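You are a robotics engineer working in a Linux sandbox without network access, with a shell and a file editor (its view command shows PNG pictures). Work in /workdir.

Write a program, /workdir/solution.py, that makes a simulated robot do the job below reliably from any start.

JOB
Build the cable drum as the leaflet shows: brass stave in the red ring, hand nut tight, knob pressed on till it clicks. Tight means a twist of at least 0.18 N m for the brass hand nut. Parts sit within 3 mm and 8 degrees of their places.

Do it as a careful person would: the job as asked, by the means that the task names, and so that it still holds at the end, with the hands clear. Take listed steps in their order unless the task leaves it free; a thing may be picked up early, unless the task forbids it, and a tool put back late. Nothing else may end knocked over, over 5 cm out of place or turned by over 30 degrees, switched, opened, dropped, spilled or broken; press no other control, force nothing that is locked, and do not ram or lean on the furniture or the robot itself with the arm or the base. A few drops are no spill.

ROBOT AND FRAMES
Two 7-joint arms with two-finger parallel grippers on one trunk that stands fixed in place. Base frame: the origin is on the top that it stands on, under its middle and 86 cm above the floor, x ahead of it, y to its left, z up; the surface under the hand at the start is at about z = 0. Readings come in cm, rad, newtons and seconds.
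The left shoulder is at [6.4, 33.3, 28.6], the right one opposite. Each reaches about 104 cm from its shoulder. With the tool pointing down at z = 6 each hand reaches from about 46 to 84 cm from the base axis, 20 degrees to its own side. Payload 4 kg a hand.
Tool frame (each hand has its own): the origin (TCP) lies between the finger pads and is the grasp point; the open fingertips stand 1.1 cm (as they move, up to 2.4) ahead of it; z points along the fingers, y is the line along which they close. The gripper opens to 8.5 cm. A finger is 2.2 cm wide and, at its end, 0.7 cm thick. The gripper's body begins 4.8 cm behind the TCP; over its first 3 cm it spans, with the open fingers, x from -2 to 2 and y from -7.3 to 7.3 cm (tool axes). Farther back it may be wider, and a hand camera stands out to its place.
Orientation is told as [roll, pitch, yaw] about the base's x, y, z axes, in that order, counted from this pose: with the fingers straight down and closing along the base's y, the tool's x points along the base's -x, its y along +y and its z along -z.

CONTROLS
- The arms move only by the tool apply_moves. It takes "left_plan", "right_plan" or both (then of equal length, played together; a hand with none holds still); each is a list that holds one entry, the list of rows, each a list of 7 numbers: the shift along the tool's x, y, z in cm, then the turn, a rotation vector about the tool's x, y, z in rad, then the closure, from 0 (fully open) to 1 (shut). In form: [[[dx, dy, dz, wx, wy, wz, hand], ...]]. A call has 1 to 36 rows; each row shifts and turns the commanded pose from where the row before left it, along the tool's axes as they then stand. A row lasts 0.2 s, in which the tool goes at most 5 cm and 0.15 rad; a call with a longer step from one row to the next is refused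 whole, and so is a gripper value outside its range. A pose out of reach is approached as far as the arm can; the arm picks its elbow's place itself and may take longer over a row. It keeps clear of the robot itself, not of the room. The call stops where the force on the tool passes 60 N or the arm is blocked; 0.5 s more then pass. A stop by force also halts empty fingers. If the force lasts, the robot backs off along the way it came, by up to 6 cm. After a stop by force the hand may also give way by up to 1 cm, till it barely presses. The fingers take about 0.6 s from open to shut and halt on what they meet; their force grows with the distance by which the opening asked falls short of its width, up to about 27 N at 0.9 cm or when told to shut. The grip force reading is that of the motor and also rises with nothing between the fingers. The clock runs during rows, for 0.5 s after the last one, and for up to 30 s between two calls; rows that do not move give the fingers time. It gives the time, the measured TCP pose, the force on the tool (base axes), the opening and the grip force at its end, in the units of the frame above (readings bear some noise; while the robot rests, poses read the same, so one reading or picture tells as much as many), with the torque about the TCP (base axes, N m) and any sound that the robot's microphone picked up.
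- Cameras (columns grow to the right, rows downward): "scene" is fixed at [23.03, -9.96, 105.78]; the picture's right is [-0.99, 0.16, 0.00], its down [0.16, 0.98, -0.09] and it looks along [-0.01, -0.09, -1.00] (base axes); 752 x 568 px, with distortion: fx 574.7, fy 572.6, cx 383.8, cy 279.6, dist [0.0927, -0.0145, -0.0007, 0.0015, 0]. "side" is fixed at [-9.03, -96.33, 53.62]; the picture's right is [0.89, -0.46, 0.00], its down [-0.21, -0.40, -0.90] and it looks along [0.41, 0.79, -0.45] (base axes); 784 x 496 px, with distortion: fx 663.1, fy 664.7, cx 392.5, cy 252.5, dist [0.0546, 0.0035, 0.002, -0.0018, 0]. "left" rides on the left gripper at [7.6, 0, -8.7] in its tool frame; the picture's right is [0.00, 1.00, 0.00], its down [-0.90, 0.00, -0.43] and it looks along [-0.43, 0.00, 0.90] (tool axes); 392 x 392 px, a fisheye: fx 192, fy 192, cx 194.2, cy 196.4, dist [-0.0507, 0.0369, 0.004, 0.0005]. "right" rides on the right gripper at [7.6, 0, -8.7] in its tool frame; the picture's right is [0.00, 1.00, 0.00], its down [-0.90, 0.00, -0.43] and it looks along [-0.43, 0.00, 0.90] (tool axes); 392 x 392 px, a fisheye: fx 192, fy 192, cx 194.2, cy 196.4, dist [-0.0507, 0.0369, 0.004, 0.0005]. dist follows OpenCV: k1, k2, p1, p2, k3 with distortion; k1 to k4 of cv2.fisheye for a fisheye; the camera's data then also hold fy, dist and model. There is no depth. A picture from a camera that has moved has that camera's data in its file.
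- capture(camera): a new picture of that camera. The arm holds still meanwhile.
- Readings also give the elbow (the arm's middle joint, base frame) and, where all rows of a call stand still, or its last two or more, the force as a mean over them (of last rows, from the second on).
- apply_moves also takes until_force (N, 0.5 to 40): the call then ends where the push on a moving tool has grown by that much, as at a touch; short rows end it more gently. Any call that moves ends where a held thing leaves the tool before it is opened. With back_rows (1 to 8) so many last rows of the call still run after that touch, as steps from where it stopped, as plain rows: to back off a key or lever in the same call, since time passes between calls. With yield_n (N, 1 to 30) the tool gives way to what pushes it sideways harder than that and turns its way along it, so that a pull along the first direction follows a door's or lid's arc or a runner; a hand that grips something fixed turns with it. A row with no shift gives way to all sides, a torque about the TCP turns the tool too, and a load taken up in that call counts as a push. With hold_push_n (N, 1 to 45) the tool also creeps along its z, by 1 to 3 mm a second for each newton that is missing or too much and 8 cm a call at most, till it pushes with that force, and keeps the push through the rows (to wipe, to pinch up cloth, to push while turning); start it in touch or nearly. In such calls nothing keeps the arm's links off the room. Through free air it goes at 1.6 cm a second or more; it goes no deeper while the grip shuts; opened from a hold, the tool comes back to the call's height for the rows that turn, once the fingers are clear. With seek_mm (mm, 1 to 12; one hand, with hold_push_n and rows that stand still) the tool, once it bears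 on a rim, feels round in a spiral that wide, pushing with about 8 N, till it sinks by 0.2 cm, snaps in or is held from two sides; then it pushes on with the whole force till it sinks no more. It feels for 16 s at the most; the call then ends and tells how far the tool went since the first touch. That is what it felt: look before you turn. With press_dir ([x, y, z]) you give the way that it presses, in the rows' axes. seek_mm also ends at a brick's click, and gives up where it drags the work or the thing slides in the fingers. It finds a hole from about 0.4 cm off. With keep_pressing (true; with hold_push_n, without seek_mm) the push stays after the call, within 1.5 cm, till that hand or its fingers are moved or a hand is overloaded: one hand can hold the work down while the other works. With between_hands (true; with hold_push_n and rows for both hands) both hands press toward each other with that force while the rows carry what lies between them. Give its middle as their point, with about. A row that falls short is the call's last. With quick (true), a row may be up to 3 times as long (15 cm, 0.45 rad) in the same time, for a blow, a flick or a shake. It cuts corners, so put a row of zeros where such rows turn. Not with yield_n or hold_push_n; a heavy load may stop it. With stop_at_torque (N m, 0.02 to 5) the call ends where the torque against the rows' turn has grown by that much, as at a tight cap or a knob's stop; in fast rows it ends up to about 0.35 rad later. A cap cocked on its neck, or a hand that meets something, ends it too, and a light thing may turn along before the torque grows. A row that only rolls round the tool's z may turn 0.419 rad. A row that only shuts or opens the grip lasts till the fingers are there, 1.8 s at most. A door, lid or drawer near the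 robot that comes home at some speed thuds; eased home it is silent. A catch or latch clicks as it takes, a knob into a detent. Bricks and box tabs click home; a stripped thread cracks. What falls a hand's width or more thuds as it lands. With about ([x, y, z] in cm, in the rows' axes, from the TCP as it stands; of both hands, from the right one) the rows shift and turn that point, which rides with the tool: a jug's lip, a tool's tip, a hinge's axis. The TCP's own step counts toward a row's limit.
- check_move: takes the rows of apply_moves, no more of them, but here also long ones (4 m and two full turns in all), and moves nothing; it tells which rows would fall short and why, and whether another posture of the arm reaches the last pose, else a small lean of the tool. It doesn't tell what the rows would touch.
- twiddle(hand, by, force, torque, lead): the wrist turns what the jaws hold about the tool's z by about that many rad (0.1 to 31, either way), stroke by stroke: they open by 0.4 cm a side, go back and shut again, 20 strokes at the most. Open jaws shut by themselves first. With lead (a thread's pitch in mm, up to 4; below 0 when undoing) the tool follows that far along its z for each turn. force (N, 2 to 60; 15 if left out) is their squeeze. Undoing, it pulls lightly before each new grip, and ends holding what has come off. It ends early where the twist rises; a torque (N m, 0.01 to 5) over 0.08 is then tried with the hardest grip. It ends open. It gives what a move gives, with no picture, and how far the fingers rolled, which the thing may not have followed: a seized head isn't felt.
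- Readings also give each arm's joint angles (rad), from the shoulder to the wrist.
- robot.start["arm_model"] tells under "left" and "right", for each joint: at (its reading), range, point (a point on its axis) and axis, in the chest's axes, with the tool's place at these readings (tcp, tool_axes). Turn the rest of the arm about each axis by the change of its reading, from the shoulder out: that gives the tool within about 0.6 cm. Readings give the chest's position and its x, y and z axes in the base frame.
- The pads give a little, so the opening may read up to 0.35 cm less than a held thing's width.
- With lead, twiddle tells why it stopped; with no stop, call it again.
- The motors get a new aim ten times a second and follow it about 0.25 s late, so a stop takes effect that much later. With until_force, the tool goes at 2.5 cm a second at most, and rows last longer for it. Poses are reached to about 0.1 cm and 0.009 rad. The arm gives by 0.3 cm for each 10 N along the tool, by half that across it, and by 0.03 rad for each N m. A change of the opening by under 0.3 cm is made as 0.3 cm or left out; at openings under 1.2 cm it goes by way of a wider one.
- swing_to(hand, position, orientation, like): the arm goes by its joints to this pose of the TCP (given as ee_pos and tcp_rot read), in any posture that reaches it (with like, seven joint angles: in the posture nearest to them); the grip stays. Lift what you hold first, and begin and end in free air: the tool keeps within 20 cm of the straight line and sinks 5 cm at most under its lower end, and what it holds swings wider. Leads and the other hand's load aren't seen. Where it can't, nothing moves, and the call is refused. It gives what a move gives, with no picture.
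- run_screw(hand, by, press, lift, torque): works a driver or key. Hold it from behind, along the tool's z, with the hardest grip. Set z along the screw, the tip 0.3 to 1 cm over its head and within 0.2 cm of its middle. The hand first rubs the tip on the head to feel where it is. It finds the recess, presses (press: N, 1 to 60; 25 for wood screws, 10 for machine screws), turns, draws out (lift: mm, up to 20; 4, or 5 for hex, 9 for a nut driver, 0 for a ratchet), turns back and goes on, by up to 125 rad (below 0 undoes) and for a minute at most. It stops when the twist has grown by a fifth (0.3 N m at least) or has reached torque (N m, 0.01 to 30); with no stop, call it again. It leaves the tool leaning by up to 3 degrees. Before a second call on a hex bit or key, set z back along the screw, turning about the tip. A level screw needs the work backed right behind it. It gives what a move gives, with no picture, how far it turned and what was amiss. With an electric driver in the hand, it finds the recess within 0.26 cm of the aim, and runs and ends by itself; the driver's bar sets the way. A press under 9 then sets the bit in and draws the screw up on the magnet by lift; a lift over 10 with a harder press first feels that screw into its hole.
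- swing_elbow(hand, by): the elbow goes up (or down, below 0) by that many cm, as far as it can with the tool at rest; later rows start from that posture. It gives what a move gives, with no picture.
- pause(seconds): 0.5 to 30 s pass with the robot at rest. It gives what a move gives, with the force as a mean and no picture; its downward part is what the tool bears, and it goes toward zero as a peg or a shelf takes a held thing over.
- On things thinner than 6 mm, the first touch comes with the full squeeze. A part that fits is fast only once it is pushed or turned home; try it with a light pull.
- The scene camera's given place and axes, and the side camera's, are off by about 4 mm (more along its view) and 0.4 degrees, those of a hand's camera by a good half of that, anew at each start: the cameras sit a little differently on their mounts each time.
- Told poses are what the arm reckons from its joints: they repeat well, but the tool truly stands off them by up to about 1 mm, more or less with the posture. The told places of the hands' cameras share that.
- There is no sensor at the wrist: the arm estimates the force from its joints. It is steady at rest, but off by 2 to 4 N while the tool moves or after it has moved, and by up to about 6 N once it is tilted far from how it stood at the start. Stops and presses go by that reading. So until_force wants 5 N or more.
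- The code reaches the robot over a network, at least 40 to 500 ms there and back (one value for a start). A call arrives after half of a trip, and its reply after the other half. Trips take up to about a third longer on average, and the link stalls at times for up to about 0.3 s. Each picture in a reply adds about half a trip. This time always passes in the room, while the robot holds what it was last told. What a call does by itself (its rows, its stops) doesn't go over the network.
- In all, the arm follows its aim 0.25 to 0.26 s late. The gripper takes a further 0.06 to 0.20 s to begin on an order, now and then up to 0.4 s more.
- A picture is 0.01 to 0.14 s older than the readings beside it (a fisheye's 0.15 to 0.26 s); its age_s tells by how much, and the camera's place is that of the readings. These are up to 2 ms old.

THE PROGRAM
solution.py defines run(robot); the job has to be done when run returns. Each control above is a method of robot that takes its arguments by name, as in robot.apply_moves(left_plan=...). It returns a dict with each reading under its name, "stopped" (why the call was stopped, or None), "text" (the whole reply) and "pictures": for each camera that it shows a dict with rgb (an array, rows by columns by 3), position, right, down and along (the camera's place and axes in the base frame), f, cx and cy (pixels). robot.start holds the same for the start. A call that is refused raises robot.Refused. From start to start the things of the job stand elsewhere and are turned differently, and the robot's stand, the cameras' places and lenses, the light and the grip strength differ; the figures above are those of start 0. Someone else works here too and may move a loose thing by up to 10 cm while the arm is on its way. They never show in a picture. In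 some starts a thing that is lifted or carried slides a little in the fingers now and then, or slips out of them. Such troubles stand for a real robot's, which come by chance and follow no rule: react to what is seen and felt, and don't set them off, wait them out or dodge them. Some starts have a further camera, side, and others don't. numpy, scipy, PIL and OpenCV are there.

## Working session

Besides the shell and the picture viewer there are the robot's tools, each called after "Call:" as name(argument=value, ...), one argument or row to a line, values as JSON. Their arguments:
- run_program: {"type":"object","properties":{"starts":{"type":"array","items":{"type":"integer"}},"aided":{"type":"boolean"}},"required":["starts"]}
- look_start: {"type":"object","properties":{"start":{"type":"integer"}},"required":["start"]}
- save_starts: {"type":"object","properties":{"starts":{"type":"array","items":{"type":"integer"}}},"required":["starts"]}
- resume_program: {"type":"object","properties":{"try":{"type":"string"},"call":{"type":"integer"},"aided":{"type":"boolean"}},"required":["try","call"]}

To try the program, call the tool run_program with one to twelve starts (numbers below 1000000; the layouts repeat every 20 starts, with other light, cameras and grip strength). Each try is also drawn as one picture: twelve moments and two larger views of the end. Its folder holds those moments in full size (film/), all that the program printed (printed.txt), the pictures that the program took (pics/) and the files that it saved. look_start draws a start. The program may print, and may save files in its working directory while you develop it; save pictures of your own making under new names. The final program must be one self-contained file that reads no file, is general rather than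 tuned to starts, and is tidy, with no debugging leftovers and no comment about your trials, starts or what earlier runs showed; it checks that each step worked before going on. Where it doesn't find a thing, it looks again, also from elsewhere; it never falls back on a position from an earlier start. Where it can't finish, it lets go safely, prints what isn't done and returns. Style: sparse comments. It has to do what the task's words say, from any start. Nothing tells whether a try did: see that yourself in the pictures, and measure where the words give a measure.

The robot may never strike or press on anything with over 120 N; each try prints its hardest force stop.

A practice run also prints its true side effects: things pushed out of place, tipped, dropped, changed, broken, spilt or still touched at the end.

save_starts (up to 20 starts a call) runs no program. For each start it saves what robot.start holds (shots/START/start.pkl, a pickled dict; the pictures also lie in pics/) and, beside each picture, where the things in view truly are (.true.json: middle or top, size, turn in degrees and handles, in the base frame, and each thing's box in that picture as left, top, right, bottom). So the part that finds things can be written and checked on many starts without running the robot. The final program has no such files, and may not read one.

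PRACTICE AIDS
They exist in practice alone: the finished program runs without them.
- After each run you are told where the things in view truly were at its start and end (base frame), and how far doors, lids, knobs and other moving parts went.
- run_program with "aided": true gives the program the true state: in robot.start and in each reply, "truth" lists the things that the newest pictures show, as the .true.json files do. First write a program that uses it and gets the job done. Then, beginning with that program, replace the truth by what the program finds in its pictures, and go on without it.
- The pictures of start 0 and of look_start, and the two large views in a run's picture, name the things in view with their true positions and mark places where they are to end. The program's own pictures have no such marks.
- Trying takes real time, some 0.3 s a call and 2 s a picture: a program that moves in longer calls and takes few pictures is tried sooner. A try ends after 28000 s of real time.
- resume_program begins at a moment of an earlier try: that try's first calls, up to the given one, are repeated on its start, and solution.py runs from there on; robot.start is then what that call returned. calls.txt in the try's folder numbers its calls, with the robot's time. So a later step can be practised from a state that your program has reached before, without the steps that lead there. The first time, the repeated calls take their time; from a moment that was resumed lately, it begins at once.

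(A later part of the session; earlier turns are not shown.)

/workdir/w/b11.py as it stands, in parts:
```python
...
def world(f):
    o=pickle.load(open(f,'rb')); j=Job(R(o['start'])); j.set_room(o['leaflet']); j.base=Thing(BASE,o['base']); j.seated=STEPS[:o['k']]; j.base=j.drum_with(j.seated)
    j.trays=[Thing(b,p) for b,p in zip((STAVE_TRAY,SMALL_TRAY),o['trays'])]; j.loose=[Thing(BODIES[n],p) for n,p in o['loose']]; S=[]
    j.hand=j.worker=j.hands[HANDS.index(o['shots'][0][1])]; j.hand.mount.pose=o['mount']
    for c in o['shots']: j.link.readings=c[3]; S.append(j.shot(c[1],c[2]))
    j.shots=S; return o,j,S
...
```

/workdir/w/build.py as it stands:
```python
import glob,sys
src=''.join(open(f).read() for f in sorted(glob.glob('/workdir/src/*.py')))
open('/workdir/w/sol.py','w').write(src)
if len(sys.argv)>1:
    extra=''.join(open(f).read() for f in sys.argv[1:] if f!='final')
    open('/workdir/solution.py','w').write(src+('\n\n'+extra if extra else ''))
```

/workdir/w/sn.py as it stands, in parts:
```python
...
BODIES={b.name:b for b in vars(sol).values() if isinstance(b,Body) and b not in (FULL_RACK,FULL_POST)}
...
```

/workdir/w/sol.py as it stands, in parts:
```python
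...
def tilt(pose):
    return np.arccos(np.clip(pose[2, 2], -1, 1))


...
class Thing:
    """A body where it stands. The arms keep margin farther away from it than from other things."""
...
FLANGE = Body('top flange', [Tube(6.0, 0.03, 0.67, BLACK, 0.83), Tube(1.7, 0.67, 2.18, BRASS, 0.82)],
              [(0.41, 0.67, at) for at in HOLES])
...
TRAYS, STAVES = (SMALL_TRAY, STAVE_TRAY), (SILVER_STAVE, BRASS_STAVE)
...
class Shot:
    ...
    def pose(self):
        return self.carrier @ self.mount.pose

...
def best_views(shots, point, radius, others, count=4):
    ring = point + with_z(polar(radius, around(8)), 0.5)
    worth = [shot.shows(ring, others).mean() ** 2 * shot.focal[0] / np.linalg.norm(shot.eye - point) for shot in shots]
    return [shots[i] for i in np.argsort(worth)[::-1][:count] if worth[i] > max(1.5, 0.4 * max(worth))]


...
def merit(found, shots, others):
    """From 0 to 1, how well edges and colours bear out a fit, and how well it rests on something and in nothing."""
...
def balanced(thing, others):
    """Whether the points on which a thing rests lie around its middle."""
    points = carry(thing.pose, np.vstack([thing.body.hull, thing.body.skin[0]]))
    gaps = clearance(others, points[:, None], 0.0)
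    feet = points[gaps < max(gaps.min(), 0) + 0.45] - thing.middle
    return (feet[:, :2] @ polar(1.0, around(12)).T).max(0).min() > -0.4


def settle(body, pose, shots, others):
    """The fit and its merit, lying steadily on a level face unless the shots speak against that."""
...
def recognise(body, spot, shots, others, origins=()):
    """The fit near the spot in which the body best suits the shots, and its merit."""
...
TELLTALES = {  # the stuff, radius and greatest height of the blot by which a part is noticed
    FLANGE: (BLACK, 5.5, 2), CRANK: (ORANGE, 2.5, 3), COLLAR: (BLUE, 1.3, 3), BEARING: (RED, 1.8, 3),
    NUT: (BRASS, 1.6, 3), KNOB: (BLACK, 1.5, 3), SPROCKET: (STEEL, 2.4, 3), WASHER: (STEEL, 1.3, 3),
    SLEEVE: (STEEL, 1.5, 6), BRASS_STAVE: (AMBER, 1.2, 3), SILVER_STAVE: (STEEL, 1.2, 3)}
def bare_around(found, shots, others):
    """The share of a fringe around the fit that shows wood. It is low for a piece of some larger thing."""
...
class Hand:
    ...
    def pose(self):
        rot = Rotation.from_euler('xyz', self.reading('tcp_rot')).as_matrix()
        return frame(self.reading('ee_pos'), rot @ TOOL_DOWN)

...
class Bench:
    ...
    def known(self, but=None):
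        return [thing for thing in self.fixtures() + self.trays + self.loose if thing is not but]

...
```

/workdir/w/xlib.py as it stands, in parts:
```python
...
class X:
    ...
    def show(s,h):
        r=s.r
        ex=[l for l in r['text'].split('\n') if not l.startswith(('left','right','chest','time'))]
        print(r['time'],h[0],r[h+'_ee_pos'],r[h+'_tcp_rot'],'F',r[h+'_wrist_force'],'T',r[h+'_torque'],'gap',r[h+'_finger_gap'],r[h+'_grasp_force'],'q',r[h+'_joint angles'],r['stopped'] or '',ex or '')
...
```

```bash
cd /workdir; cat src/90_job.py
```

```text
# ---------------------------------------------------------------- the job

ATTEMPTS = 12
NUDGES = sorted(itertools.product((0, 1, -1, 2, -2, 3, -3), (0, 1, -1, 2, -2), (0, 1, -1, 2, -2)),
                key=lambda nudge: np.square(nudge) @ (1, 1.5, 0.8))  # across the fingers, along them, about the axis
LEAD_MM, TWIST_AIM, TWIST_TIGHT, TWIST_LOOSE = 1.25, 0.36, 0.27, 0.12


class Job(Bench):
    def __init__(self, robot):
        super().__init__(robot)
        self.failed, self.lost, self.retreat = [], None, None

    def switch_to(self, hand):
        if hand is not self.hand:
            self.park(self.hand)
            self.hand = hand
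            if hand is not self.worker:
                with suppress(Unreachable):
                    self.calibrate(self.looks_at(self.base.pose[:3, 3] + EZ, 3))

    def around_part(self, part, hand=None):
        """What a hand has to keep clear of in taking the part. An idle hand counts on the other making way."""
        hand = hand or self.hand
        things = self.obstacles() if hand is self.hand else self.known() + self.room
        return [thing for thing in things if thing is not part]

    def close_in(self, part, plan):
        """Comes down over a loose part as planned, and gives it as it is seen from there."""
        hand, tool = self.hand, plan.grip.poses[plan.turn]
        hand.open_to(plan.grip.opening)
        self.go_to_first(hand, [plan.posture])
        shots = [self.look()]
        if self.drum_is_gone(shots[0]):
            if self.find_drum() > 0.5:
                raise Trouble('the drum has been moved')
            self.go_to_first(hand, [plan.posture])
        self.loose.remove(part)
        self.lost = part = Thing(part.body, plan.pose)
        self.retreat = (plan.pose @ tool)[:3, 3] + plan.way
        for last in (False, True):
            if last:
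                hand.ease(shifted(part.pose @ tool, plan.way[2]))
                shots.append(self.look())
            part = self.sight_part(part, shots)
            if last and part.body is SPROCKET and not hexagon_agrees(part.pose, shots[-1]):
                part = Thing(SPROCKET, part.pose @ spin(np.pi / 6))
            if apart(part.pose @ tool, plan.pose @ tool)[0] > 0.5 or apart(part.pose, plan.pose)[1] > 0.2:
                self.loose.insert(0, part)
                self.lost = None
                raise Trouble(f'the {part.body.name} does not lie as was thought')
        return part

    def take(self, part, plan):
        """Takes a loose part as planned and lifts it."""
        hand, grip = self.hand, plan.grip
        part = self.close_in(part, plan)
        goal = part.pose @ grip.poses[plan.turn]
        self.failed.append(goal)
        self.taken.append(part)
        hand.ease(shifted(goal, plan.way[1]))
        hand.glide(goal, pace=0.5, until_force=TOUCH)
        if apart(hand.pose, goal)[0] > 0.45:
            raise Trouble(f'the fingers do not get round the {part.body.name}')
        hand.open_to(0)
        if not -0.3 < hand.gap - grip.width < 0.18:
            hand.open_to(grip.opening)
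            raise Trouble(f'the fingers did not close well on the {part.body.name}')
        held = inverse(hand.pose) @ part.pose
        held[1, 3] = (inverse(goal) @ part.pose)[1, 3]
        hand.load, self.lost = Thing(part.body, held), None
        self.failed.pop()
        self.back_off()

    def back_off(self):
        """Leaves by the way that the hand came down."""
        hand, way, self.retreat = self.hand, self.retreat, None
        height = hand.pose[2, 3]
        if way is not None and height < way[-1, 2] - 0.3:
            ahead = way[way[:, 2] > height + 0.3] - [np.interp(height, way[:, 2], line) for line in way.T]
            stopped = hand.glide(*(shifted(hand.pose, shift) for shift in ahead[[0, -1]]), pace=1.5)
            if stopped:
                raise Trouble(f'the hand was stopped on its way up: {stopped}')

    def let_go(self):
        """Opens a little and leaves. The part counts as lost till it has been seen again."""
        hand = self.hand
        self.lost, hand.load = hand.held, None
        hand.open_to(hand.gap + 0.9)
        self.back_off()

    def lay_down(self):
        """Lays the load on a free place, if possible so that it can go to its seat from there."""
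        hand, load = self.hand, self.hand.load
        options = list(layings(hand, self.obstacles(), self.free_spots(load.body), hand.pose, load, hand.gap))
        things, step = self.known() + self.room, step_for(load.body)
        handy = (option for option in options
                 if plan_to_seat(self.worker, things, self.base, step, Thing(load.body, option[0] @ load.pose), []))
        for tool, way, posture in itertools.chain(handy, options):
            with suppress(Unreachable):
                self.go_to_first(hand, [posture])
                self.retreat = tool[:3, 3] + way
                hand.glide(shifted(tool, way[1]), raised(tool, -0.5), pace=0.5, until_force=TOUCH)
                return self.let_go()
        raise Impasse(f'there is no place to lay the {hand.load.body.name} down')

    def make_room(self, part):
        """Moves the part, or else one of its neighbours, to a free place."""
        gaps = {other: other.distance(carry(part.pose, part.body.hull)).min() for other in self.loose}
        neighbours = sorted((other for other in gaps if other is not part and gaps[other] < 6), key=gaps.get)
        for thing in [part] + neighbours[:3]:
            spots = self.free_spots(thing.body)
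            for hand in (self.worker, self.other(self.worker)):
                plan = plan_to_move(hand, self.around_part(thing, hand), self.base, thing, spots, self.failed)
                if plan and hand is not self.hand:
                    self.switch_to(hand)
                    plan = plan_to_move(hand, self.around_part(thing), self.base, thing, spots, self.failed)
                if plan:
                    self.take(thing, plan)
                    return self.lay_down()
        raise Impasse(f'neither hand can take the {part.body.name}')

    def fetch(self, step):
        """Takes the step's part. Where that needs room first, makes room and leaves the hand empty."""
        self.switch_to(self.worker)
        parts, plans = [part for part in self.loose if part.body is step.body], []
        for part in parts:
            plan = plan_to_seat(self.hand, self.around_part(part), self.base, step, part, self.failed)
            if plan:
                plans.append((plan, part))
            if plan and (plan.cost < 3 or tilt(part.pose) > 0.1):
                return self.take(part, plan)
            if not plan and self.base.distance(part.middle) < 2:
                return self.make_room(part)
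        if plans:
            return self.take(*min(plans, key=lambda pair: pair[0].cost)[::-1])
        return self.make_room(parts[0])

    def aim(self):
        """Corrects the load's place and the drum's from one picture. Gives how well it shows each."""
        shot = self.look()
        return self.sight_load(shot), self.sight_drum(shot, [self.hand.held])

    def hover_over(self, step):
        """Brings the load above its seat. Gives the seat, turned as the hand can best reach it."""
        hand, seats, searched = self.hand, step.seat @ SPINS[::TURNS // step.folds], False
        for _ in range(4):
            before = self.base.pose @ inverse(hand.load.pose)
            tools = self.base.pose @ seats @ inverse(hand.load.pose)
            options = seatings(hand, self.obstacles(), self.base, step, tools, hand.gap)
            _, index, _ = options[self.go_to_first(hand, [posture for _, _, posture in options])]
            if not self.aim()[1] and not searched:
                searched = True
                self.find_drum()
            elif np.less(apart(before, self.base.pose @ inverse(hand.load.pose)), (0.5, 0.1)).all():
                return seats[index]
        raise Trouble(f'the {step.body.name} cannot be lined up')

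    def lower(self, step):
        """Lowers the load along its guide to its seat, feeling about where it is blocked. False if it stays blocked."""
        hand, seat, height = self.hand, self.hover_over(step), step.mouth
        along = unit(hand.pose[:3, 1] * (1, 1, 0))
        across = np.cross(EZ, along)

        def tool_at(rise, nudge=(0, 0, 0)):
            pose = self.base.pose @ seat @ spin(nudge[2] * step.play) @ inverse(hand.load.pose)
            return shifted(pose, 0.1 * (nudge[0] * across + nudge[1] * along) + rise * EZ)

        self.retreat = np.array([tool_at(rise)[:3, 3] for rise in (0, step.hover)])
        least, nudges = np.inf, NUDGES[:1]
        while nudges:
            nudge = nudges.pop(0)
            hand.ease(tool_at(height + 0.7))
            if self.aim()[0] < 0.2 and least < np.inf:
                raise Trouble(f'the {step.body.name} has shifted in the fingers')
            hand.glide(tool_at(height + 0.3, nudge), pace=0.2, until_force=TOUCH)
            hand.glide(tool_at(-0.5, nudge), pace=0.3, until_force=TOUCH - 1)
            if not hand.holds:
                raise Trouble(f'the {step.body.name} slipped')
            height = hand.held.pose[2, 3] - seat[2, 3]
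            if height < step.catch:
                return True
            if height < least - 0.6:
                keyed = step.play and height < step.catch + 0.9
                least, nudges = height, [nudge for nudge in NUDGES if keyed or not nudge[2]][:20]
        return False

    def seat(self, step):
        if not self.lower(step):
            self.back_off()
            self.find_drum()
            if not self.lower(step):
                raise Trouble(f'the {step.body.name} does not go on')
        self.let_go()

    def drum_with(self, steps):
        return Thing(reduce(lambda body, step: body.joined(step.body, step.seat[:3, 3]), steps, BASE), self.base.pose)

    def on_its_seat(self, step):
        """Looks whether the part sits where it should. If it is stuck higher on its guide, it counts as loose again."""
        body, yaw = step.body, heading(inverse(self.base.pose) @ self.lost.pose)
        shots, enough = [self.look()], 0.42 if body in (FLANGE, SPROCKET) else 0.3
        while True:
            self.sight_drum(shots[-1], [Thing(body, self.base.pose @ step.seat @ spin(yaw))])
            seat = raised(self.base.pose @ step.seat @ spin(yaw), step.early)
            sags = [seat @ frame(rot=turn(EY * angle)) for angle in ((0, 0.12, 0.24) if body is CRANK else (0,))]
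            home = best_on_guide(body, sags, shots, self.base)
            rises = np.outer(np.arange(0.6, step.mouth + 0.7, 0.1), EZ)
            higher = best_on_guide(body, [slide(body, seat, shots, rises, [self.base])[0]], shots, self.base)
            stuck = higher[0].pose[2, 3] > seat[2, 3] + 0.5 and higher[1] > max(home[1] + 0.06, 0.3)
            if home[1] > enough + 0.06 * (len(shots) == 1) and not stuck:
                self.seated.append(step)
                self.base, self.lost = self.drum_with(self.seated), None
                return True
            if len(shots) > 1:
                break
            shots += self.looks_at(seat[:3, 3], 2)
        if stuck:
            self.lost = None
            self.loose.insert(0, higher[0])
        return False

    def check_staves(self):
        """Before the flange covers them, puts back the staves that no longer stand in their holes."""
        flange = next(part for part in self.loose if part.body is FLANGE)
        if self.base.distance(flange.middle) < 2:
            self.make_room(flange)
            raise Trouble('the top flange lay on the staves')
        shots = self.looks_at(self.base.pose[:3, 3] + 4 * EZ, 2, SLANT)
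        if not self.sight_drum(shots[-1]):
            self.find_drum()
            shots = self.looks_at(self.base.pose[:3, 3] + 4 * EZ, 2, SLANT)
        missing = [step for step in self.seated if step.body in STAVES and best_on_guide(
            step.body, [self.base.pose @ step.seat], shots, self.drum_with(set(self.seated) - {step}))[1] < 0.3]
        self.seated = [step for step in self.seated if step not in missing]
        self.base = self.drum_with(self.seated)
        for step in missing:
            self.lost = Thing(step.body, self.base.pose @ step.seat)
            self.install(step)

    def recover(self):
        """Gets the hand clear and empty after a mishap."""
        hand = self.hand
        if hand.load:
            self.link.call('pause', seconds=1.0)
        if hand.load and not hand.holds:
            self.lost, hand.load = hand.held, None
        self.back_off()
        if hand.load:
            self.lay_down()

    def install(self, step):
        """Fetches and seats the step's part, again and again if need be, till it is seen on its seat."""
        self.failed, self.link.sounds = [], ''
        reason, recounted = f'the {step.body.name} does not stay on its seat', False
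        for _ in range(ATTEMPTS):
            try:
                self.recover()
                if self.lost and self.lost.body is step.body:
                    over_seat = np.hypot(*local(self.base.pose @ step.seat, self.lost.pose[:3, 3])[:2]) < 1.5
                    if over_seat and self.on_its_seat(step):
                        return
                if self.lost:
                    self.loose.insert(0, self.search(self.lost))
                    self.lost = None
                if len(self.failed) == 2 and not recounted:
                    recounted = True
                    self.recount(self.failed[-1][:3, 3])
                if step.body is FLANGE:
                    self.check_staves()
                self.fetch(step)
                if self.hand.load:
                    self.seat(step)
            except Impasse:
                raise
            except Trouble as trouble:
                reason = str(trouble)
        raise Impasse(reason)

    def upright_over(self, point, gap):
        """Goes above a point of the drum, free to roll clockwise. Gives the pose with the fingertips at that point."""
        hand, balls, rolls = self.hand, sweep_balls(gap), np.linspace(0, 2.5, 6)
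        sign = np.sign(hand.arm.axes[6] @ hand.arm.home_tool[:3, 2])
        hand.open_to(gap)
        for searched in (False, True):
            things = self.obstacles()
            goals = frame(carry(self.base.pose, point)) @ SPINS @ frame(EZ * tip_depth(gap), TOOL_DOWN)
            tight = np.min([hand_clearance(things[:-1], goals @ spin(roll), balls) for roll in rolls], 0) < 0.5
            options = sorted(hand.options(things, shifted(goals, 4.5 * EZ), 10.0 * tight, balls, 0.5),
                             key=lambda option: option[0] + abs(option[2][6] + sign * rolls.mean()))
            self.go_to_first(hand, [posture for _, _, posture in options])
            if self.sight_drum(self.look()) or searched:
                break
            self.find_drum()
        upright = swing(hand.pose[:3, 2], -EZ) @ hand.pose[:3, :3]
        return frame(carry(self.base.pose, point) + EZ * tip_depth(gap), upright)

    def touch_top(self, step):
        """Rests the shut fingers on the step's part. Gives how far it stands above its seat."""
        level = self.upright_over(step.seat[:3, 3] + EZ * step.body.height, 0.0)
        self.hand.ease(raised(level, step.catch + 0.4))
        self.hand.glide(raised(level, -0.6), pace=0.2, until_force=TOUCH - 2)
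        return self.hand.pose[2, 3] - level[2, 3]

    def nip_up(self, opening):
        """Turns the nut on in small steps while pressing the drum to the bench. Gives the twist that it bore twice."""
        hand, twists = self.hand, []
        for push in (12, 12, 14, 16):
            free, most = hand.twist, 0.0
            hand.open_to(0)
            for _ in range(10):
                hand.follow([hand.pose @ spin(0.05)] * 3, hold_push_n=push, keep_pressing=True)
                grown = hand.twist - free
                if grown > TWIST_AIM or TWIST_TIGHT < grown < most:
                    break
                most = max(most, grown)
            held = hand.twist
            hand.open_to(opening)
            twists.append(held - hand.twist)
            if len(twists) > 1 and (min(twists[-2:]) >= TWIST_TIGHT or max(twists) < TWIST_LOOSE):
                break
        return min(twists[-2:])

    def tighten(self, step):
        """Runs the nut down its thread and nips it up."""
        hand, opening, down, twist = self.hand, step.width + 1.2, False, 0.0
        for _ in range(12):
            hand.ease(self.upright_over(step.seat[:3, 3] + 0.5 * EZ, opening))
            if down:
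                twist = self.nip_up(opening)
                down = twist > TWIST_LOOSE
            else:
                down = self.link.call('twiddle', hand=hand.side, by=31.0, lead=LEAD_MM, torque=0.08)
            hand.glide(raised(hand.pose, 4.5))
            if twist >= TWIST_TIGHT:
                break
        else:
            raise Impasse('the hand nut does not come tight')
        rise = self.touch_top(step)
        hand.glide(raised(hand.pose, 4.5))
        if rise > 0.3:
            raise Impasse('the hand nut binds above its seat')
        self.sight_crank()

    def sight_crank(self):
        """Turns the drum's frame with the crank, which has play on its hexagon till the nut clamps it."""
        crank = self.base.pose @ step_for(CRANK).seat
        shots = self.looks_at(carry(crank, EX * CRANK_THROW / 2), 2)
        nut = [Thing(NUT, self.base.pose @ step_for(NUT).seat)]
        guesses = [slide(CRANK, crank @ spin(a), shots, window(0.3, 0.15), nut) for a in np.linspace(-0.3, 0.3, 21)]
        found = fit(CRANK, max(guesses, key=merit_of)[0], shots, FLAT, others=nut)
        if found.support > DRUM_SEEN:
            self.base = Thing(self.base.body, found.pose @ inverse(step_for(CRANK).seat))

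    def press_on(self, step):
        hand = self.hand

        def clicked():
            return 'snap' in self.link.sounds or 'click' in self.link.sounds

        self.touch_top(step)
        for force in (15, 25, 35, 45):
            if not clicked():
                hand.follow([hand.pose] * 6, hold_push_n=force)
        if not clicked():
            hand.glide(raised(hand.pose, -1.6), pace=0.1)
        hand.glide(raised(hand.pose, 4.5))
        if not clicked():
            raise Impasse('the knob does not click')

    def withdraw(self):
        """Leaves the hand empty and clear of the work."""
        hand = self.hand
        with suppress(Trouble):
            self.recover()
        with suppress(Trouble):
            if hand.load:
                self.retreat = hand.pose[:3, 3] - np.outer((30, 0), EZ)
                hand.glide(raised(hand.pose, -30), until_force=TOUCH)
                self.let_go()
            hand.ease(raised(hand.pose, 6))


def run(robot):
    job, undone = Job(robot), list(STEPS)
    try:
        job.take_stock()
        for step in STEPS:
            job.install(step)
            if step.body is NUT:
                job.tighten(step)
            if step.body is KNOB:
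                job.press_on(step)
            undone.remove(step)
    except Trouble as trouble:
        print(f'Stopped: {trouble}. Not done: ' + ', '.join(step.body.name for step in undone) + '.')
    job.withdraw()
```

```bash
cd /workdir; export OMP_NUM_THREADS=1; python3 w/build.py; cat w/sn.py; ls cases | wc -l; (time python3 w/b11.py > w/b11.out 2>&1) 2> w/b11.time & sleep 560; cat w/b11.out
```

```text
"""from sn import * ; j,Z=snap('013_33_236') : a Job of the current sources in the saved state"""
import sys,pickle,glob,subprocess,time
subprocess.run([sys.executable,'/workdir/w/build.py']); sys.path.insert(0,'/workdir/w')
import sol; from sol import *
np.set_printoptions(precision=2,suppress=True,linewidth=200)
BODIES={b.name:b for b in vars(sol).values() if isinstance(b,Body) and b not in (FULL_RACK,FULL_POST)}
TRUE={'flanged drum shaft':BASE,'brass stave':BRASS_STAVE,'silver stave':SILVER_STAVE,'long sleeve':SLEEVE,'top flange':FLANGE,'red ball bearing':BEARING,'blue collar':COLLAR,'drum sprocket':SPROCKET,'orange crank arm':CRANK,'thick washer':WASHER,'brass hand nut':NUT,'black crank knob':KNOB}
class R:
    Refused=Exception
    def __init__(s,st): s.start=st
def snap(name):
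    Z=pickle.load(open(f'/workdir/snaps/{name}.pkl','rb')); j=Job(R(Z['start'])); T=lambda t:t and Thing(BODIES[t[0]],t[1])
    j.set_room(Z['leaflet']); body=BASE
    for i in Z['seated']: body=body.joined(STEPS[i].body,STEPS[i].seat[:3,3])
    j.base=Thing(body,Z['base']); j.trays=[T(t) for t in Z['trays']]; j.loose=[T(t) for t in Z['loose']]; j.lost=T(Z['lost'])
    j.hand=j.hands[HANDS.index(Z['hand'])]; j.worker=j.hands[HANDS.index(Z['worker'])]
    for h,m in zip(j.hands,Z['mounts']): h.mount.pose=m
    j.hand.load=T(Z['load']); by={}
    for call,cam,(pic,readings,truth) in Z['shots']:
        j.link.readings=readings; by[call]=j.shot(cam,pic); by[call].truth=truth
    j.link.readings=Z['readings']; j.shots=list(by.values())[:9]; j.by=by
    return j,Z
def show(shots,things,at,half=6,size=300,out='pics/v.png'):
    ims=[]
    for sh in shots:
        cc=sh.project(np.array(at,float)); k=size/2/(half*sh.focal[0]/np.linalg.norm(sh.eye-at))
        A=np.array([[k,0,size/2-k*cc[0]],[0,k,size/2-k*cc[1]]]); im=np.ascontiguousarray(cv2.warpAffine(sh.rgb,A,(size,size),flags=cv2.INTER_CUBIC))
        for t,c in zip(things,[(0,255,0),(255,0,255),(0,255,255)]*9):
            for u in sh.outline(t.body,t.pose)[1]*k+A[:,2]: cv2.circle(im,tuple(int(x) for x in u),0,c,-1)
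        ims.append(im)
    im=np.hstack(ims)
    if out: cv2.imwrite(out,im[...,::-1])
    return im
98
016_80:785 knob n 4 true tilt 104 old 0.34 e0.08 t-11 new 0.34 e0.08 t-11 12s
016_87:588 crank arm n 2 true tilt 172 old 0.42 e2.09 t-161 new 0.50 e0.09 t-3 4s
016_85:510 washer n 18 true tilt 173 old 0.23 e11.82 t59 new 0.25 e13.06 t83 41s
016_93:284 top flange n 4 true tilt 43 old 0.37 e0.09 t-1 new 0.14 e0.98 t-10 12s
016_94:711 knob n 2 true tilt 87 old 0.38 e0.11 t9 new 0.39 e0.08 t0 4s
016_97:547 hand nut n 2 true tilt 0 old 0.37 e0.41 t18 new 0.37 e0.41 t18 2s
016_97:198 silver stave n 27 true tilt 90 old 0.20 e0.72 t-15 new 0.16 e0.72 t-15 55s
016_99:114 silver stave n 4 true tilt 90 old 0.33 e0.05 t-0 new 0.22 e1.20 t-0 9s
016_99:639 knob n 2 true tilt 85 old 0.40 e0.13 t-19 new 0.42 e0.10 t2 2s
98 bad old/new [7 6]
```

```bash
cd /workdir; export OMP_NUM_THREADS=1; cat > w/c1.py <<'E'
from b11 import *
for cid in sys.argv[1:]:
    o,j,S=world(f'cases/{cid}.pkl'); body=BODIES[o['name']]; t=o['true']
    print(cid,o['name'],t,'near',o['near'],'k',o['k'],'base',j.base.pose[:3,3],[(p.body.name) for p in j.loose])
    old=Thing(body,o['old']); others=j.known(); c=np.array(t['centre'])
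    sh=best_views(S,c,TELLTALES[body][1],others); print('views',len(sh))
    for hint in (c,old.middle):
        g,w=recognise(body,hint,sh,others); print(' from',hint,'->',g.middle,np.degrees(tilt(g.pose)),w,'bare',bare_around(g,sh,[x for x in others if x.body not in TRAYS]),'bal',balanced(g,others))
    f,w=settle(body,o['old'],sh,others); print(' settle old',f.middle,np.degrees(tilt(f.pose)),w,balanced(f,others),merit(f,sh,others))
    show(sh,[g,f],c,8 if body is FLANGE else 5,out=f'pics/c_{cid[4:].replace(":","_")}.png')
E
python3 w/c1.py 016_93:284 016_99:114 016_85:510 016_97:547 016_97:198
python3 - <<'E'
import cv2,numpy as np
ims=[cv2.imread(f'/workdir/pics/c_{c}.png') for c in '93_284 99_114 85_510 97_547 97_198'.split()]
W=max(i.shape[1] for i in ims)
cv2.imwrite('/workdir/pics/v.png',np.vstack([np.pad(i,((0,0),(0,W-i.shape[1]),(0,0))) for i in ims]))
E
```

```text
016_93:284 top flange {'name': 'top flange', 'centre': [41.9, 28.5, 4.9], 'size': [12.0, 12.0, 2.2], 'yaw': 21.0, 'tilt': 43, 'foot_top_z': [-0.8, 10.5]} near [38.01 26.96  1.  ] k 7 base [36.05 26.76 -0.  ] ['washer', 'crank arm', 'collar', 'bearing', 'hand nut', 'sprocket', 'knob']
views 4
 from [41.9 28.5  4.9] -> [41.93 28.5   4.83] 42.788671899973 0.35380663830642384 bare 0.9279800498753117 bal True
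 from [41.93 28.51  4.82] -> [41.93 28.51  4.82] 42.755970407232844 0.4364387259396372 bare 0.928992899289929 bal True
 settle old [41.93 28.51  4.82] 42.81559566749595 0.4427352748561255 True 0.4919280831734728
016_99:114 silver stave {'name': 'silver stave', 'centre': [40.4, 27.9, 1.9], 'size': [1.4, 1.4, 6.8], 'yaw': -155.0, 'tilt': 90, 'foot_top_z': [1.0, 2.8]} near [41.83 24.74  1.  ] k 1 base [37.63 25.28  0.  ] ['brass stave', 'silver stave', 'silver stave', 'silver stave', 'silver stave', 'washer', 'top flange', 'crank arm', 'collar', 'bearing', 'hand nut', 'sprocket', 'knob']
views 4
 from [40.4 27.9  1.9] -> [40.35 27.88  1.9 ] 89.99999974630911 0.38395978923760654 bare 0.8954081632653061 bal True
 from [40.36 27.88  1.9 ] -> [40.35 27.88  1.9 ] 89.99999965814808 0.38335456386314193 bare 0.8954081632653061 bal True
 settle old [40.36 27.88  1.9 ] 89.99999909440002 0.38398256980755924 True 0.38398256980755924
016_85:510 washer {'name': 'thick washer', 'centre': [45.2, 24.2, 12.9], 'size': [2.6, 2.6, 0.4], 'yaw': 11.0, 'tilt': 173, 'foot_top_z': [12.5, 13.3]} near [41.39 22.51  1.  ] k 12 base [41.42 22.46 -0.  ] ['hand nut', 'knob']
views 4
 from [45.2 24.2 12.9] -> [45.61 24.87  8.3 ] 74.1628437079334 0.09119214152575426 bare 0.9702276707530648 bal True
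 from [48.29 22.75  1.58] -> [48.5  22.04  2.22] 63.32145610397143 0.21480951419528574 bare 0.9861572535991141 bal True
 settle old [48.26 22.76  1.49] 66.77518442548215 0.18727269038307798 True 0.20808076709230885
016_97:547 hand nut {'name': 'brass hand nut', 'centre': [18.0, -4.4, 1.8], 'size': [3.2, 3.2, 1.6], 'yaw': -18.0, 'tilt': 0, 'foot_top_z': [1.0, 2.6]} near [18.09 -4.26  1.  ] k 12 base [32.21 23.04 -0.  ] ['knob']
views 2
 from [18.  -4.4  1.8] -> [18.3  -4.12  1.82] 18.232233699084723 0.39533026293815904 bare 0.953808752025932 bal True
 from [18.29 -4.12  1.83] -> [18.3  -4.12  1.83] 18.103623481721005 0.394756721818521 bare 0.9542139384116693 bal True
 settle old [18.3  -4.12  1.83] 18.12834131471598 0.39467751447731286 True 0.4385305716414587
016_97:198 silver stave {'name': 'silver stave', 'centre': [51.3, 6.6, 0.7], 'size': [1.4, 1.4, 6.8], 'yaw': 115.0, 'tilt': 90, 'foot_top_z': [-0.1, 1.5]} near [37.27 31.36  1.  ] k 3 base [32.12 22.98 -0.  ] ['brass stave', 'silver stave', 'silver stave', 'washer', 'top flange', 'crank arm', 'collar', 'bearing', 'hand nut', 'sprocket', 'knob']
views 4
 from [51.3  6.6  0.7] -> [50.98  6.75  2.17] 51.966340989530494 0.14835867023921523 bare 0.7411739685240323 bal False
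 from [51.23  6.89  1.36] -> [50.97  6.76  2.02] 53.84145723751057 0.1604464609117349 bare 0.7437805655964278 bal False
 settle old [51.24  6.89  1.35] 74.97106687555035 0.21841466398697637 False 0.3120209485528234
```

View /workdir/pics/v.png

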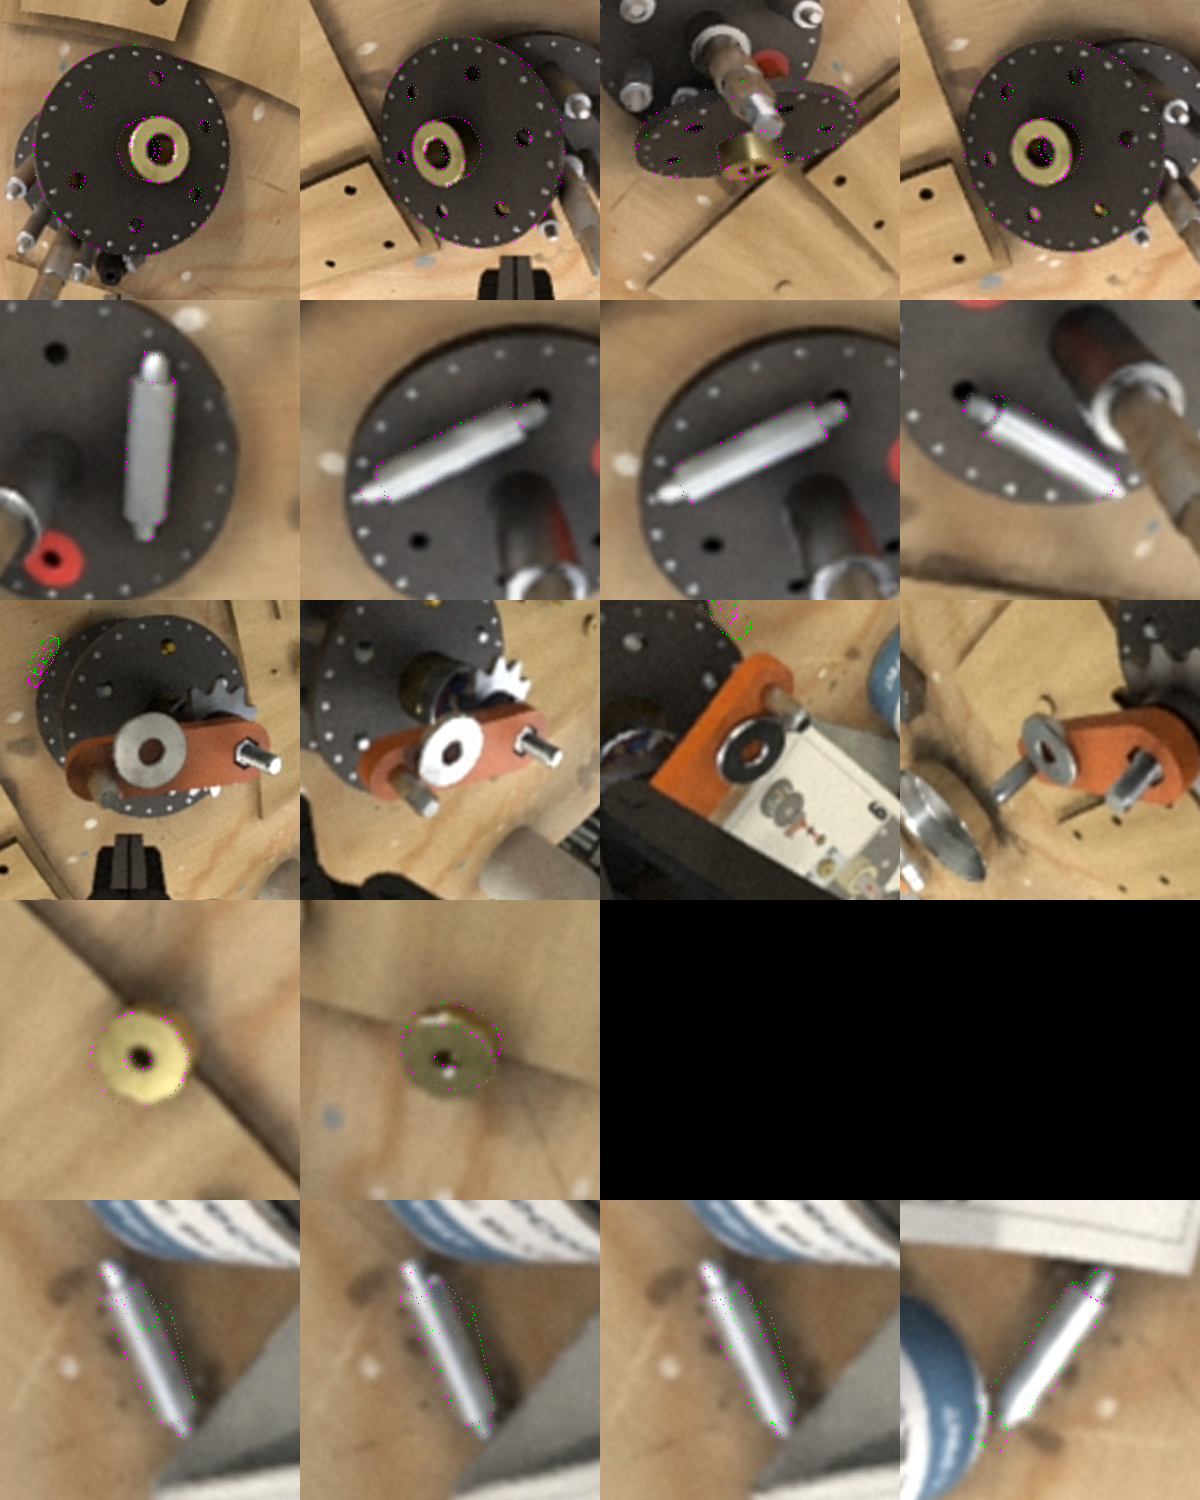

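```bash
cd /workdir; cat src/10_geom.py
```

```text
"""Builds the cable drum of the leaflet. Lengths are in cm, angles in rad, poses 4x4 matrices."""
import copy
import itertools
from collections import namedtuple
from contextlib import suppress
from functools import cached_property, lru_cache, reduce
from operator import attrgetter, itemgetter

import cv2
import numpy as np
from scipy import ndimage
from scipy.sparse.csgraph import dijkstra
from scipy.spatial import cKDTree
from scipy.spatial.transform import Rotation

EX, EY, EZ = np.eye(3)
HANDS = ('left', 'right')
cost_of, merit_of = attrgetter('cost'), itemgetter(1)


class Trouble(Exception):
    """A step did not work."""


class Unreachable(Trouble):
    """The arm cannot get there."""


class Impasse(Trouble):
    """Trying again would not help."""


# ---------------------------------------------------------------- geometry

def unit(v):
    return v / (np.linalg.norm(v, axis=-1, keepdims=True) + 1e-12)


def turn(vector):
    return Rotation.from_rotvec(vector).as_matrix()


def turn_vector(rot):
    return Rotation.from_matrix(rot).as_rotvec()


def frame(pos=(0, 0, 0), rot=np.eye(3)):
    pose = np.eye(4)
    pose[:3, :3], pose[:3, 3] = rot, pos
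    return pose


def spin(angle):
    return frame(rot=turn(EZ * angle))


def raised(pose, height):
    return frame(EZ * height) @ pose


def shifted(poses, shifts):
    poses = np.array(poses)
    poses[..., :3, 3] += shifts
    return poses


def inverse(pose):
    return frame(-pose[:3, 3] @ pose[:3, :3], pose[:3, :3].T)


def carry(pose, points):
    return points @ pose[:3, :3].T + pose[:3, 3]


def local(pose, points):
    return (points - pose[:3, 3]) @ pose[:3, :3]


def heading(pose):
    return np.arctan2(pose[1, 0], pose[0, 0])


def tilt(pose):
    return np.arccos(np.clip(pose[2, 2], -1, 1))


def wrap(angle, period=2 * np.pi):
    return (angle + period / 2) % period - period / 2


def polar(radius, angle):
    return np.stack([radius * np.cos(angle), radius * np.sin(angle)], -1)


def around(count, first=0.0):
    return first + np.arange(count) * 2 * np.pi / count


def swing(a, b):
    """The shortest turn that takes direction a to direction b."""
    axis = np.cross(a, b)
    if np.linalg.norm(axis) < 1e-9:
        axis = np.cross(a, EX if abs(a[0]) < 0.9 else EY)
    return turn(unit(axis) * np.arccos(np.clip(a @ b, -1, 1)))


def between(a, b, share):
    rot = a[:3, :3] @ turn(turn_vector(a[:3, :3].T @ b[:3, :3]) * share)
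    return frame(a[:3, 3] + (b[:3, 3] - a[:3, 3]) * share, rot)


def apart(a, b):
    return np.linalg.norm(a[:3, 3] - b[:3, 3]), np.linalg.norm(turn_vector(a[:3, :3].T @ b[:3, :3]))


# ---------------------------------------------------------------- shapes

class Outline:
    """A circle (given its radius) or a star-shaped polygon (given its corners, anticlockwise)."""

    def __init__(self, shape):
        self.round = np.isscalar(shape)
        if self.round:
            self.reach = shape
            angles = around(int(np.clip(shape * 28, 12, 72)))
            self.points, self.normals = polar(shape, angles), polar(1.0, angles)
            return
        corners = np.asarray(shape, float)
        sides = np.roll(corners, -1, 0) - corners
        lengths = np.linalg.norm(sides, axis=1)
        ends = np.cumsum(lengths)

        def walk(count):
            way = (np.arange(count) + 0.5) * ends[-1] / count
            i = np.searchsorted(ends, way)
            return corners[i] + sides[i] * (1 - (ends[i] - way) / lengths[i])[:, None], unit(sides[i])

        self.points, along = walk(6 * int(np.clip(ends[-1] / 1.3, 3, 16)))
        self.normals = along[:, ::-1] * (1, -1)
        bearings = np.arctan2(corners[:, 1], corners[:, 0])
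        facing = ((around(720, -np.pi)[:, None] - bearings) % (2 * np.pi)).argmin(1)
        outward = unit(sides[:, ::-1] * (1, -1))
        self.lines = np.column_stack([outward, (outward * corners).sum(1)])[facing]
        self.reach = np.linalg.norm(corners, axis=1).max()

    def depth(self, xy):
        x, y = xy[..., 0], xy[..., 1]
        inside = self.reach - np.hypot(x, y)
        if self.round:
            return inside
        line = self.lines[np.rint(np.arctan2(y, x) * 360 / np.pi + 360).astype(int) % 720]
        return np.minimum(line[..., 2] - line[..., 0] * x - line[..., 1] * y, inside)

    def grazed(self, eye):
        """Points at which a line of sight from eye touches the outline."""
        if self.round:
            distance = np.hypot(*eye)
            if distance <= self.reach:
                return np.zeros((0, 2))
            side = np.arccos(self.reach / distance)
            return polar(self.reach, np.arctan2(eye[1], eye[0]) + np.array([side, -side]))
        facing = ((eye - self.points) * self.normals).sum(1) > 0
        change = np.flatnonzero(facing != np.roll(facing, -1))
        return (self.points[change] + np.roll(self.points, -1, 0)[change]) / 2


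def with_z(xy, z):
    return np.column_stack([xy, np.broadcast_to(z, len(xy))])


def rim(outline, z, at=(0, 0)):
    return with_z(outline.points + at, z), with_z(outline.normals[:, ::-1] * (-1, 1), 0)


class Tube:
    """An upright prism with an optional bore."""

    def __init__(self, outer, z0, z1, stuff, bore=None, at=(0, 0)):
        self.outer, self.bore = Outline(outer), None if bore is None else Outline(bore)
        self.z0, self.z1, self.at, self.stuff = z0, z1, np.array(at, float), stuff

    def moved(self, shift):
        twin = copy.copy(self)
        twin.at, twin.z0, twin.z1 = self.at + shift[:2], self.z0 + shift[2], self.z1 + shift[2]
        return twin

    @property
    def rims(self):
        return [rim(o, z, self.at) for o in (self.outer, self.bore) if o for z in (self.z0, self.z1)]

    def silhouette(self, eye):
        heights = np.arange(self.z0 + 0.25, self.z1 - 0.2, 0.25)
        feet = self.outer.grazed(eye[:2] - self.at) + self.at
        points = with_z(np.repeat(feet, len(heights), 0), np.tile(heights, len(feet)))
        return points, np.broadcast_to(EZ, points.shape)

    def hides(self, points, ways):
        rise = np.where(np.abs(ways[:, 2]) < 1e-6, 1e-6, ways[:, 2])
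        a, b = (self.z0 + 0.01 - points[:, 2]) / rise, (self.z1 - 0.01 - points[:, 2]) / rise
        near, far = np.maximum(np.minimum(a, b), 0.0), np.minimum(np.maximum(a, b), 1.0)
        start, step = points[:, :2] - self.at, ways[:, :2]
        closest = -(start * step).sum(1) / ((step * step).sum(1) + 1e-9)
        span = self.outer.reach / (np.linalg.norm(step, axis=1) + 1e-9)
        offsets = np.array([0.0] if self.outer.round else [-1, -0.6, -0.3, 0, 0.3, 0.6, 1])
        shares = np.clip(closest[:, None] + span[:, None] * offsets, near[:, None], far[:, None])
        hit = (self.outer.depth(start[:, None] + step[:, None] * shares[..., None]) > 0.03).any(1)
        if self.bore:
            hit &= np.minimum(self.bore.depth(start + step * near[:, None]),
                              self.bore.depth(start + step * far[:, None])) < -0.03
        return hit & (near < far)

    def skin(self, pitch):
        line = np.arange(-self.outer.reach, self.outer.reach, pitch) + pitch / 2
        grid = np.stack(np.meshgrid(line, line), -1).reshape(-1, 2)
        keep = self.outer.depth(grid) > 0.08
        if self.bore:
            keep &= self.bore.depth(grid) < -0.08
        cap = grid[keep] + self.at
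        yield with_z(cap, self.z1), np.tile(EZ, (len(cap), 1))
        yield with_z(cap, self.z0), np.tile(-EZ, (len(cap), 1))
        for z in np.arange(self.z0 + 0.15, self.z1 - 0.05, pitch):
            yield with_z(self.outer.points + self.at, z), with_z(self.outer.normals, 0)

    def hull(self):
        return np.vstack([with_z(self.outer.points + self.at, z) for z in (self.z0, self.z1)])

    def distance(self, points):
        side = -self.outer.depth(points[..., :2] - self.at)
        end = np.maximum(self.z0 - points[..., 2], points[..., 2] - self.z1)
        return np.hypot(np.maximum(side, 0), np.maximum(end, 0)) + np.minimum(np.maximum(side, end), 0)


def directions(count):
    z = 1 - (2 * np.arange(count) + 1) / count
    return with_z(polar(np.sqrt(1 - z * z), np.arange(count) * 2.39996), z)


class Ball:
    rims = []

    def __init__(self, radius, centre, stuff):
        self.radius, self.centre, self.stuff = radius, np.array(centre, float), stuff

    def moved(self, shift):
        return Ball(self.radius, self.centre + shift, self.stuff)

    def silhouette(self, eye):
        sine = self.radius / np.linalg.norm(eye - self.centre)
        rot = swing(EZ, unit(eye - self.centre))
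        ring = polar(1.0, around(40))
        points = with_z(ring * np.sqrt(1 - sine ** 2), sine) * self.radius
        return points @ rot.T + self.centre, with_z(ring[:, ::-1] * (-1, 1), 0) @ rot.T

    def hides(self, points, ways):
        start = points - self.centre
        share = np.clip(-(start * ways).sum(1) / (ways * ways).sum(1), 0, 1)
        return np.linalg.norm(start + ways * share[:, None], axis=1) < self.radius - 0.03

    def skin(self, pitch):
        normals = directions(int(12 * (self.radius / pitch) ** 2))
        yield normals * self.radius + self.centre, normals

    def hull(self):
        return directions(120) * self.radius + self.centre

    def distance(self, points):
        return np.linalg.norm(points - self.centre, axis=-1) - self.radius


class Body:
    """Solids and printed outlines (shape, z, centre). A part's z axis is the one that ends up vertical."""

    def __init__(self, name, solids, marks=()):
        self.name, self.solids, self.marks = name, solids, list(marks)
        rims = [r for s in solids for r in s.rims] + [rim(Outline(r), z, at) for r, z, at in marks]
        self.rims = np.vstack([r[0] for r in rims]), np.vstack([r[1] for r in rims])
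        self.hull = np.vstack([s.hull() for s in solids])
        self.middle = (self.hull.min(0) + self.hull.max(0)) / 2
        self.height = self.hull[:, 2].max()
        self.reach = np.linalg.norm(self.hull - self.middle, axis=1).max()

    def joined(self, other, shift):
        marks = [(shape, z + shift[2], shift[:2] + at) for shape, z, at in other.marks]
        return Body(self.name, self.solids + [s.moved(shift) for s in other.solids], self.marks + marks)

    @cached_property
    def skin(self):
        """Points of the outer surface, their normals and what they are made of."""
        pieces = [(*piece, s.stuff) for s in self.solids for piece in s.skin(max(0.25, self.reach / 14))]
        points, normals = np.vstack([p[0] for p in pieces]), np.vstack([p[1] for p in pieces])
        stuffs = np.concatenate([np.full(len(p[0]), p[2]) for p in pieces])
        outer = self.distance(points + normals * 0.05) > 0
        return points[outer], normals[outer], stuffs[outer]

    def hides(self, points, eye):
        ways = eye - points
        return np.any([s.hides(points, ways) for s in self.solids], 0)

    def edges(self, eye):
        """Points and tangents of the edges that show from eye."""
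        lines = [self.rims] + [s.silhouette(eye) for s in self.solids]
        points, tangents = np.vstack([l[0] for l in lines]), np.vstack([l[1] for l in lines])
        seen = ~self.hides(points, eye)
        return points[seen], tangents[seen]

    def faces(self, eye):
        """The skin that shows from eye."""
        points, normals, stuffs = self.skin
        front = np.flatnonzero((unit(eye - points) * normals).sum(1) > 0.2)
        front = front[~self.hides(points[front], eye)]
        return points[front], normals[front], stuffs[front]

    def distance(self, points):
        return np.min([s.distance(points) for s in self.solids], 0)


class Thing:
    """A body where it stands. The arms keep margin farther away from it than from other things."""

    def __init__(self, body, pose, margin=0.0):
        self.body, self.pose, self.margin = body, pose, margin

    @property
    def middle(self):
        return carry(self.pose, self.body.middle)

    def distance(self, points):
        return self.body.distance(local(self.pose, points))

    def hides(self, points, eye):
        ways = unit(points - eye)
        near = np.linalg.norm(np.cross(ways, self.middle - eye), axis=1) < self.body.reach
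        if near.any():
            near[near] = self.body.hides(local(self.pose, points[near]), local(self.pose, eye))
        return near


def clearance(things, centres, radii, limit=3.0, floor=0.0):
    """The least gap between each set of balls and the floor or the things, up to limit."""
    points, radii = centres.reshape(-1, 3), np.broadcast_to(radii, centres.shape[:-1]).ravel()
    gaps = np.minimum(points[:, 2] - radii - floor, limit)
    if len(points):
        low, high = points.min(0) - radii.max() - limit, points.max(0) + radii.max() + limit
        squares = (points * points).sum(1)
    for thing in things if len(points) else ():
        middle, reach = thing.middle, thing.body.reach + thing.margin
        if (middle > low - reach).all() and (middle < high + reach).all():
            near = np.flatnonzero(squares - 2 * points @ middle + middle @ middle < (reach + radii + limit) ** 2)
            gaps[near] = np.minimum(gaps[near], thing.distance(points[near]) - radii[near] - thing.margin)
    return gaps.reshape(centres.shape[:-1]).min(-1)


def hexagon(across_flats):
    return polar(across_flats / np.sqrt(3), around(6, np.pi / 6))


def box(x0, x1, y0, y1, z0, z1, stuff=0):
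    w, d = abs(x1 - x0) / 2, abs(y1 - y0) / 2
    return Tube([(w, d), (-w, d), (-w, -d), (w, -d)], z0, z1, stuff, at=((x0 + x1) / 2, (y0 + y1) / 2))


def rod(start, end, radius, margin=0.0):
    body = Body('rod', [Tube(radius, 0, np.linalg.norm(np.subtract(end, start)), 0)])
    return Thing(body, frame(start, swing(EZ, unit(np.subtract(end, start)))), margin)
```

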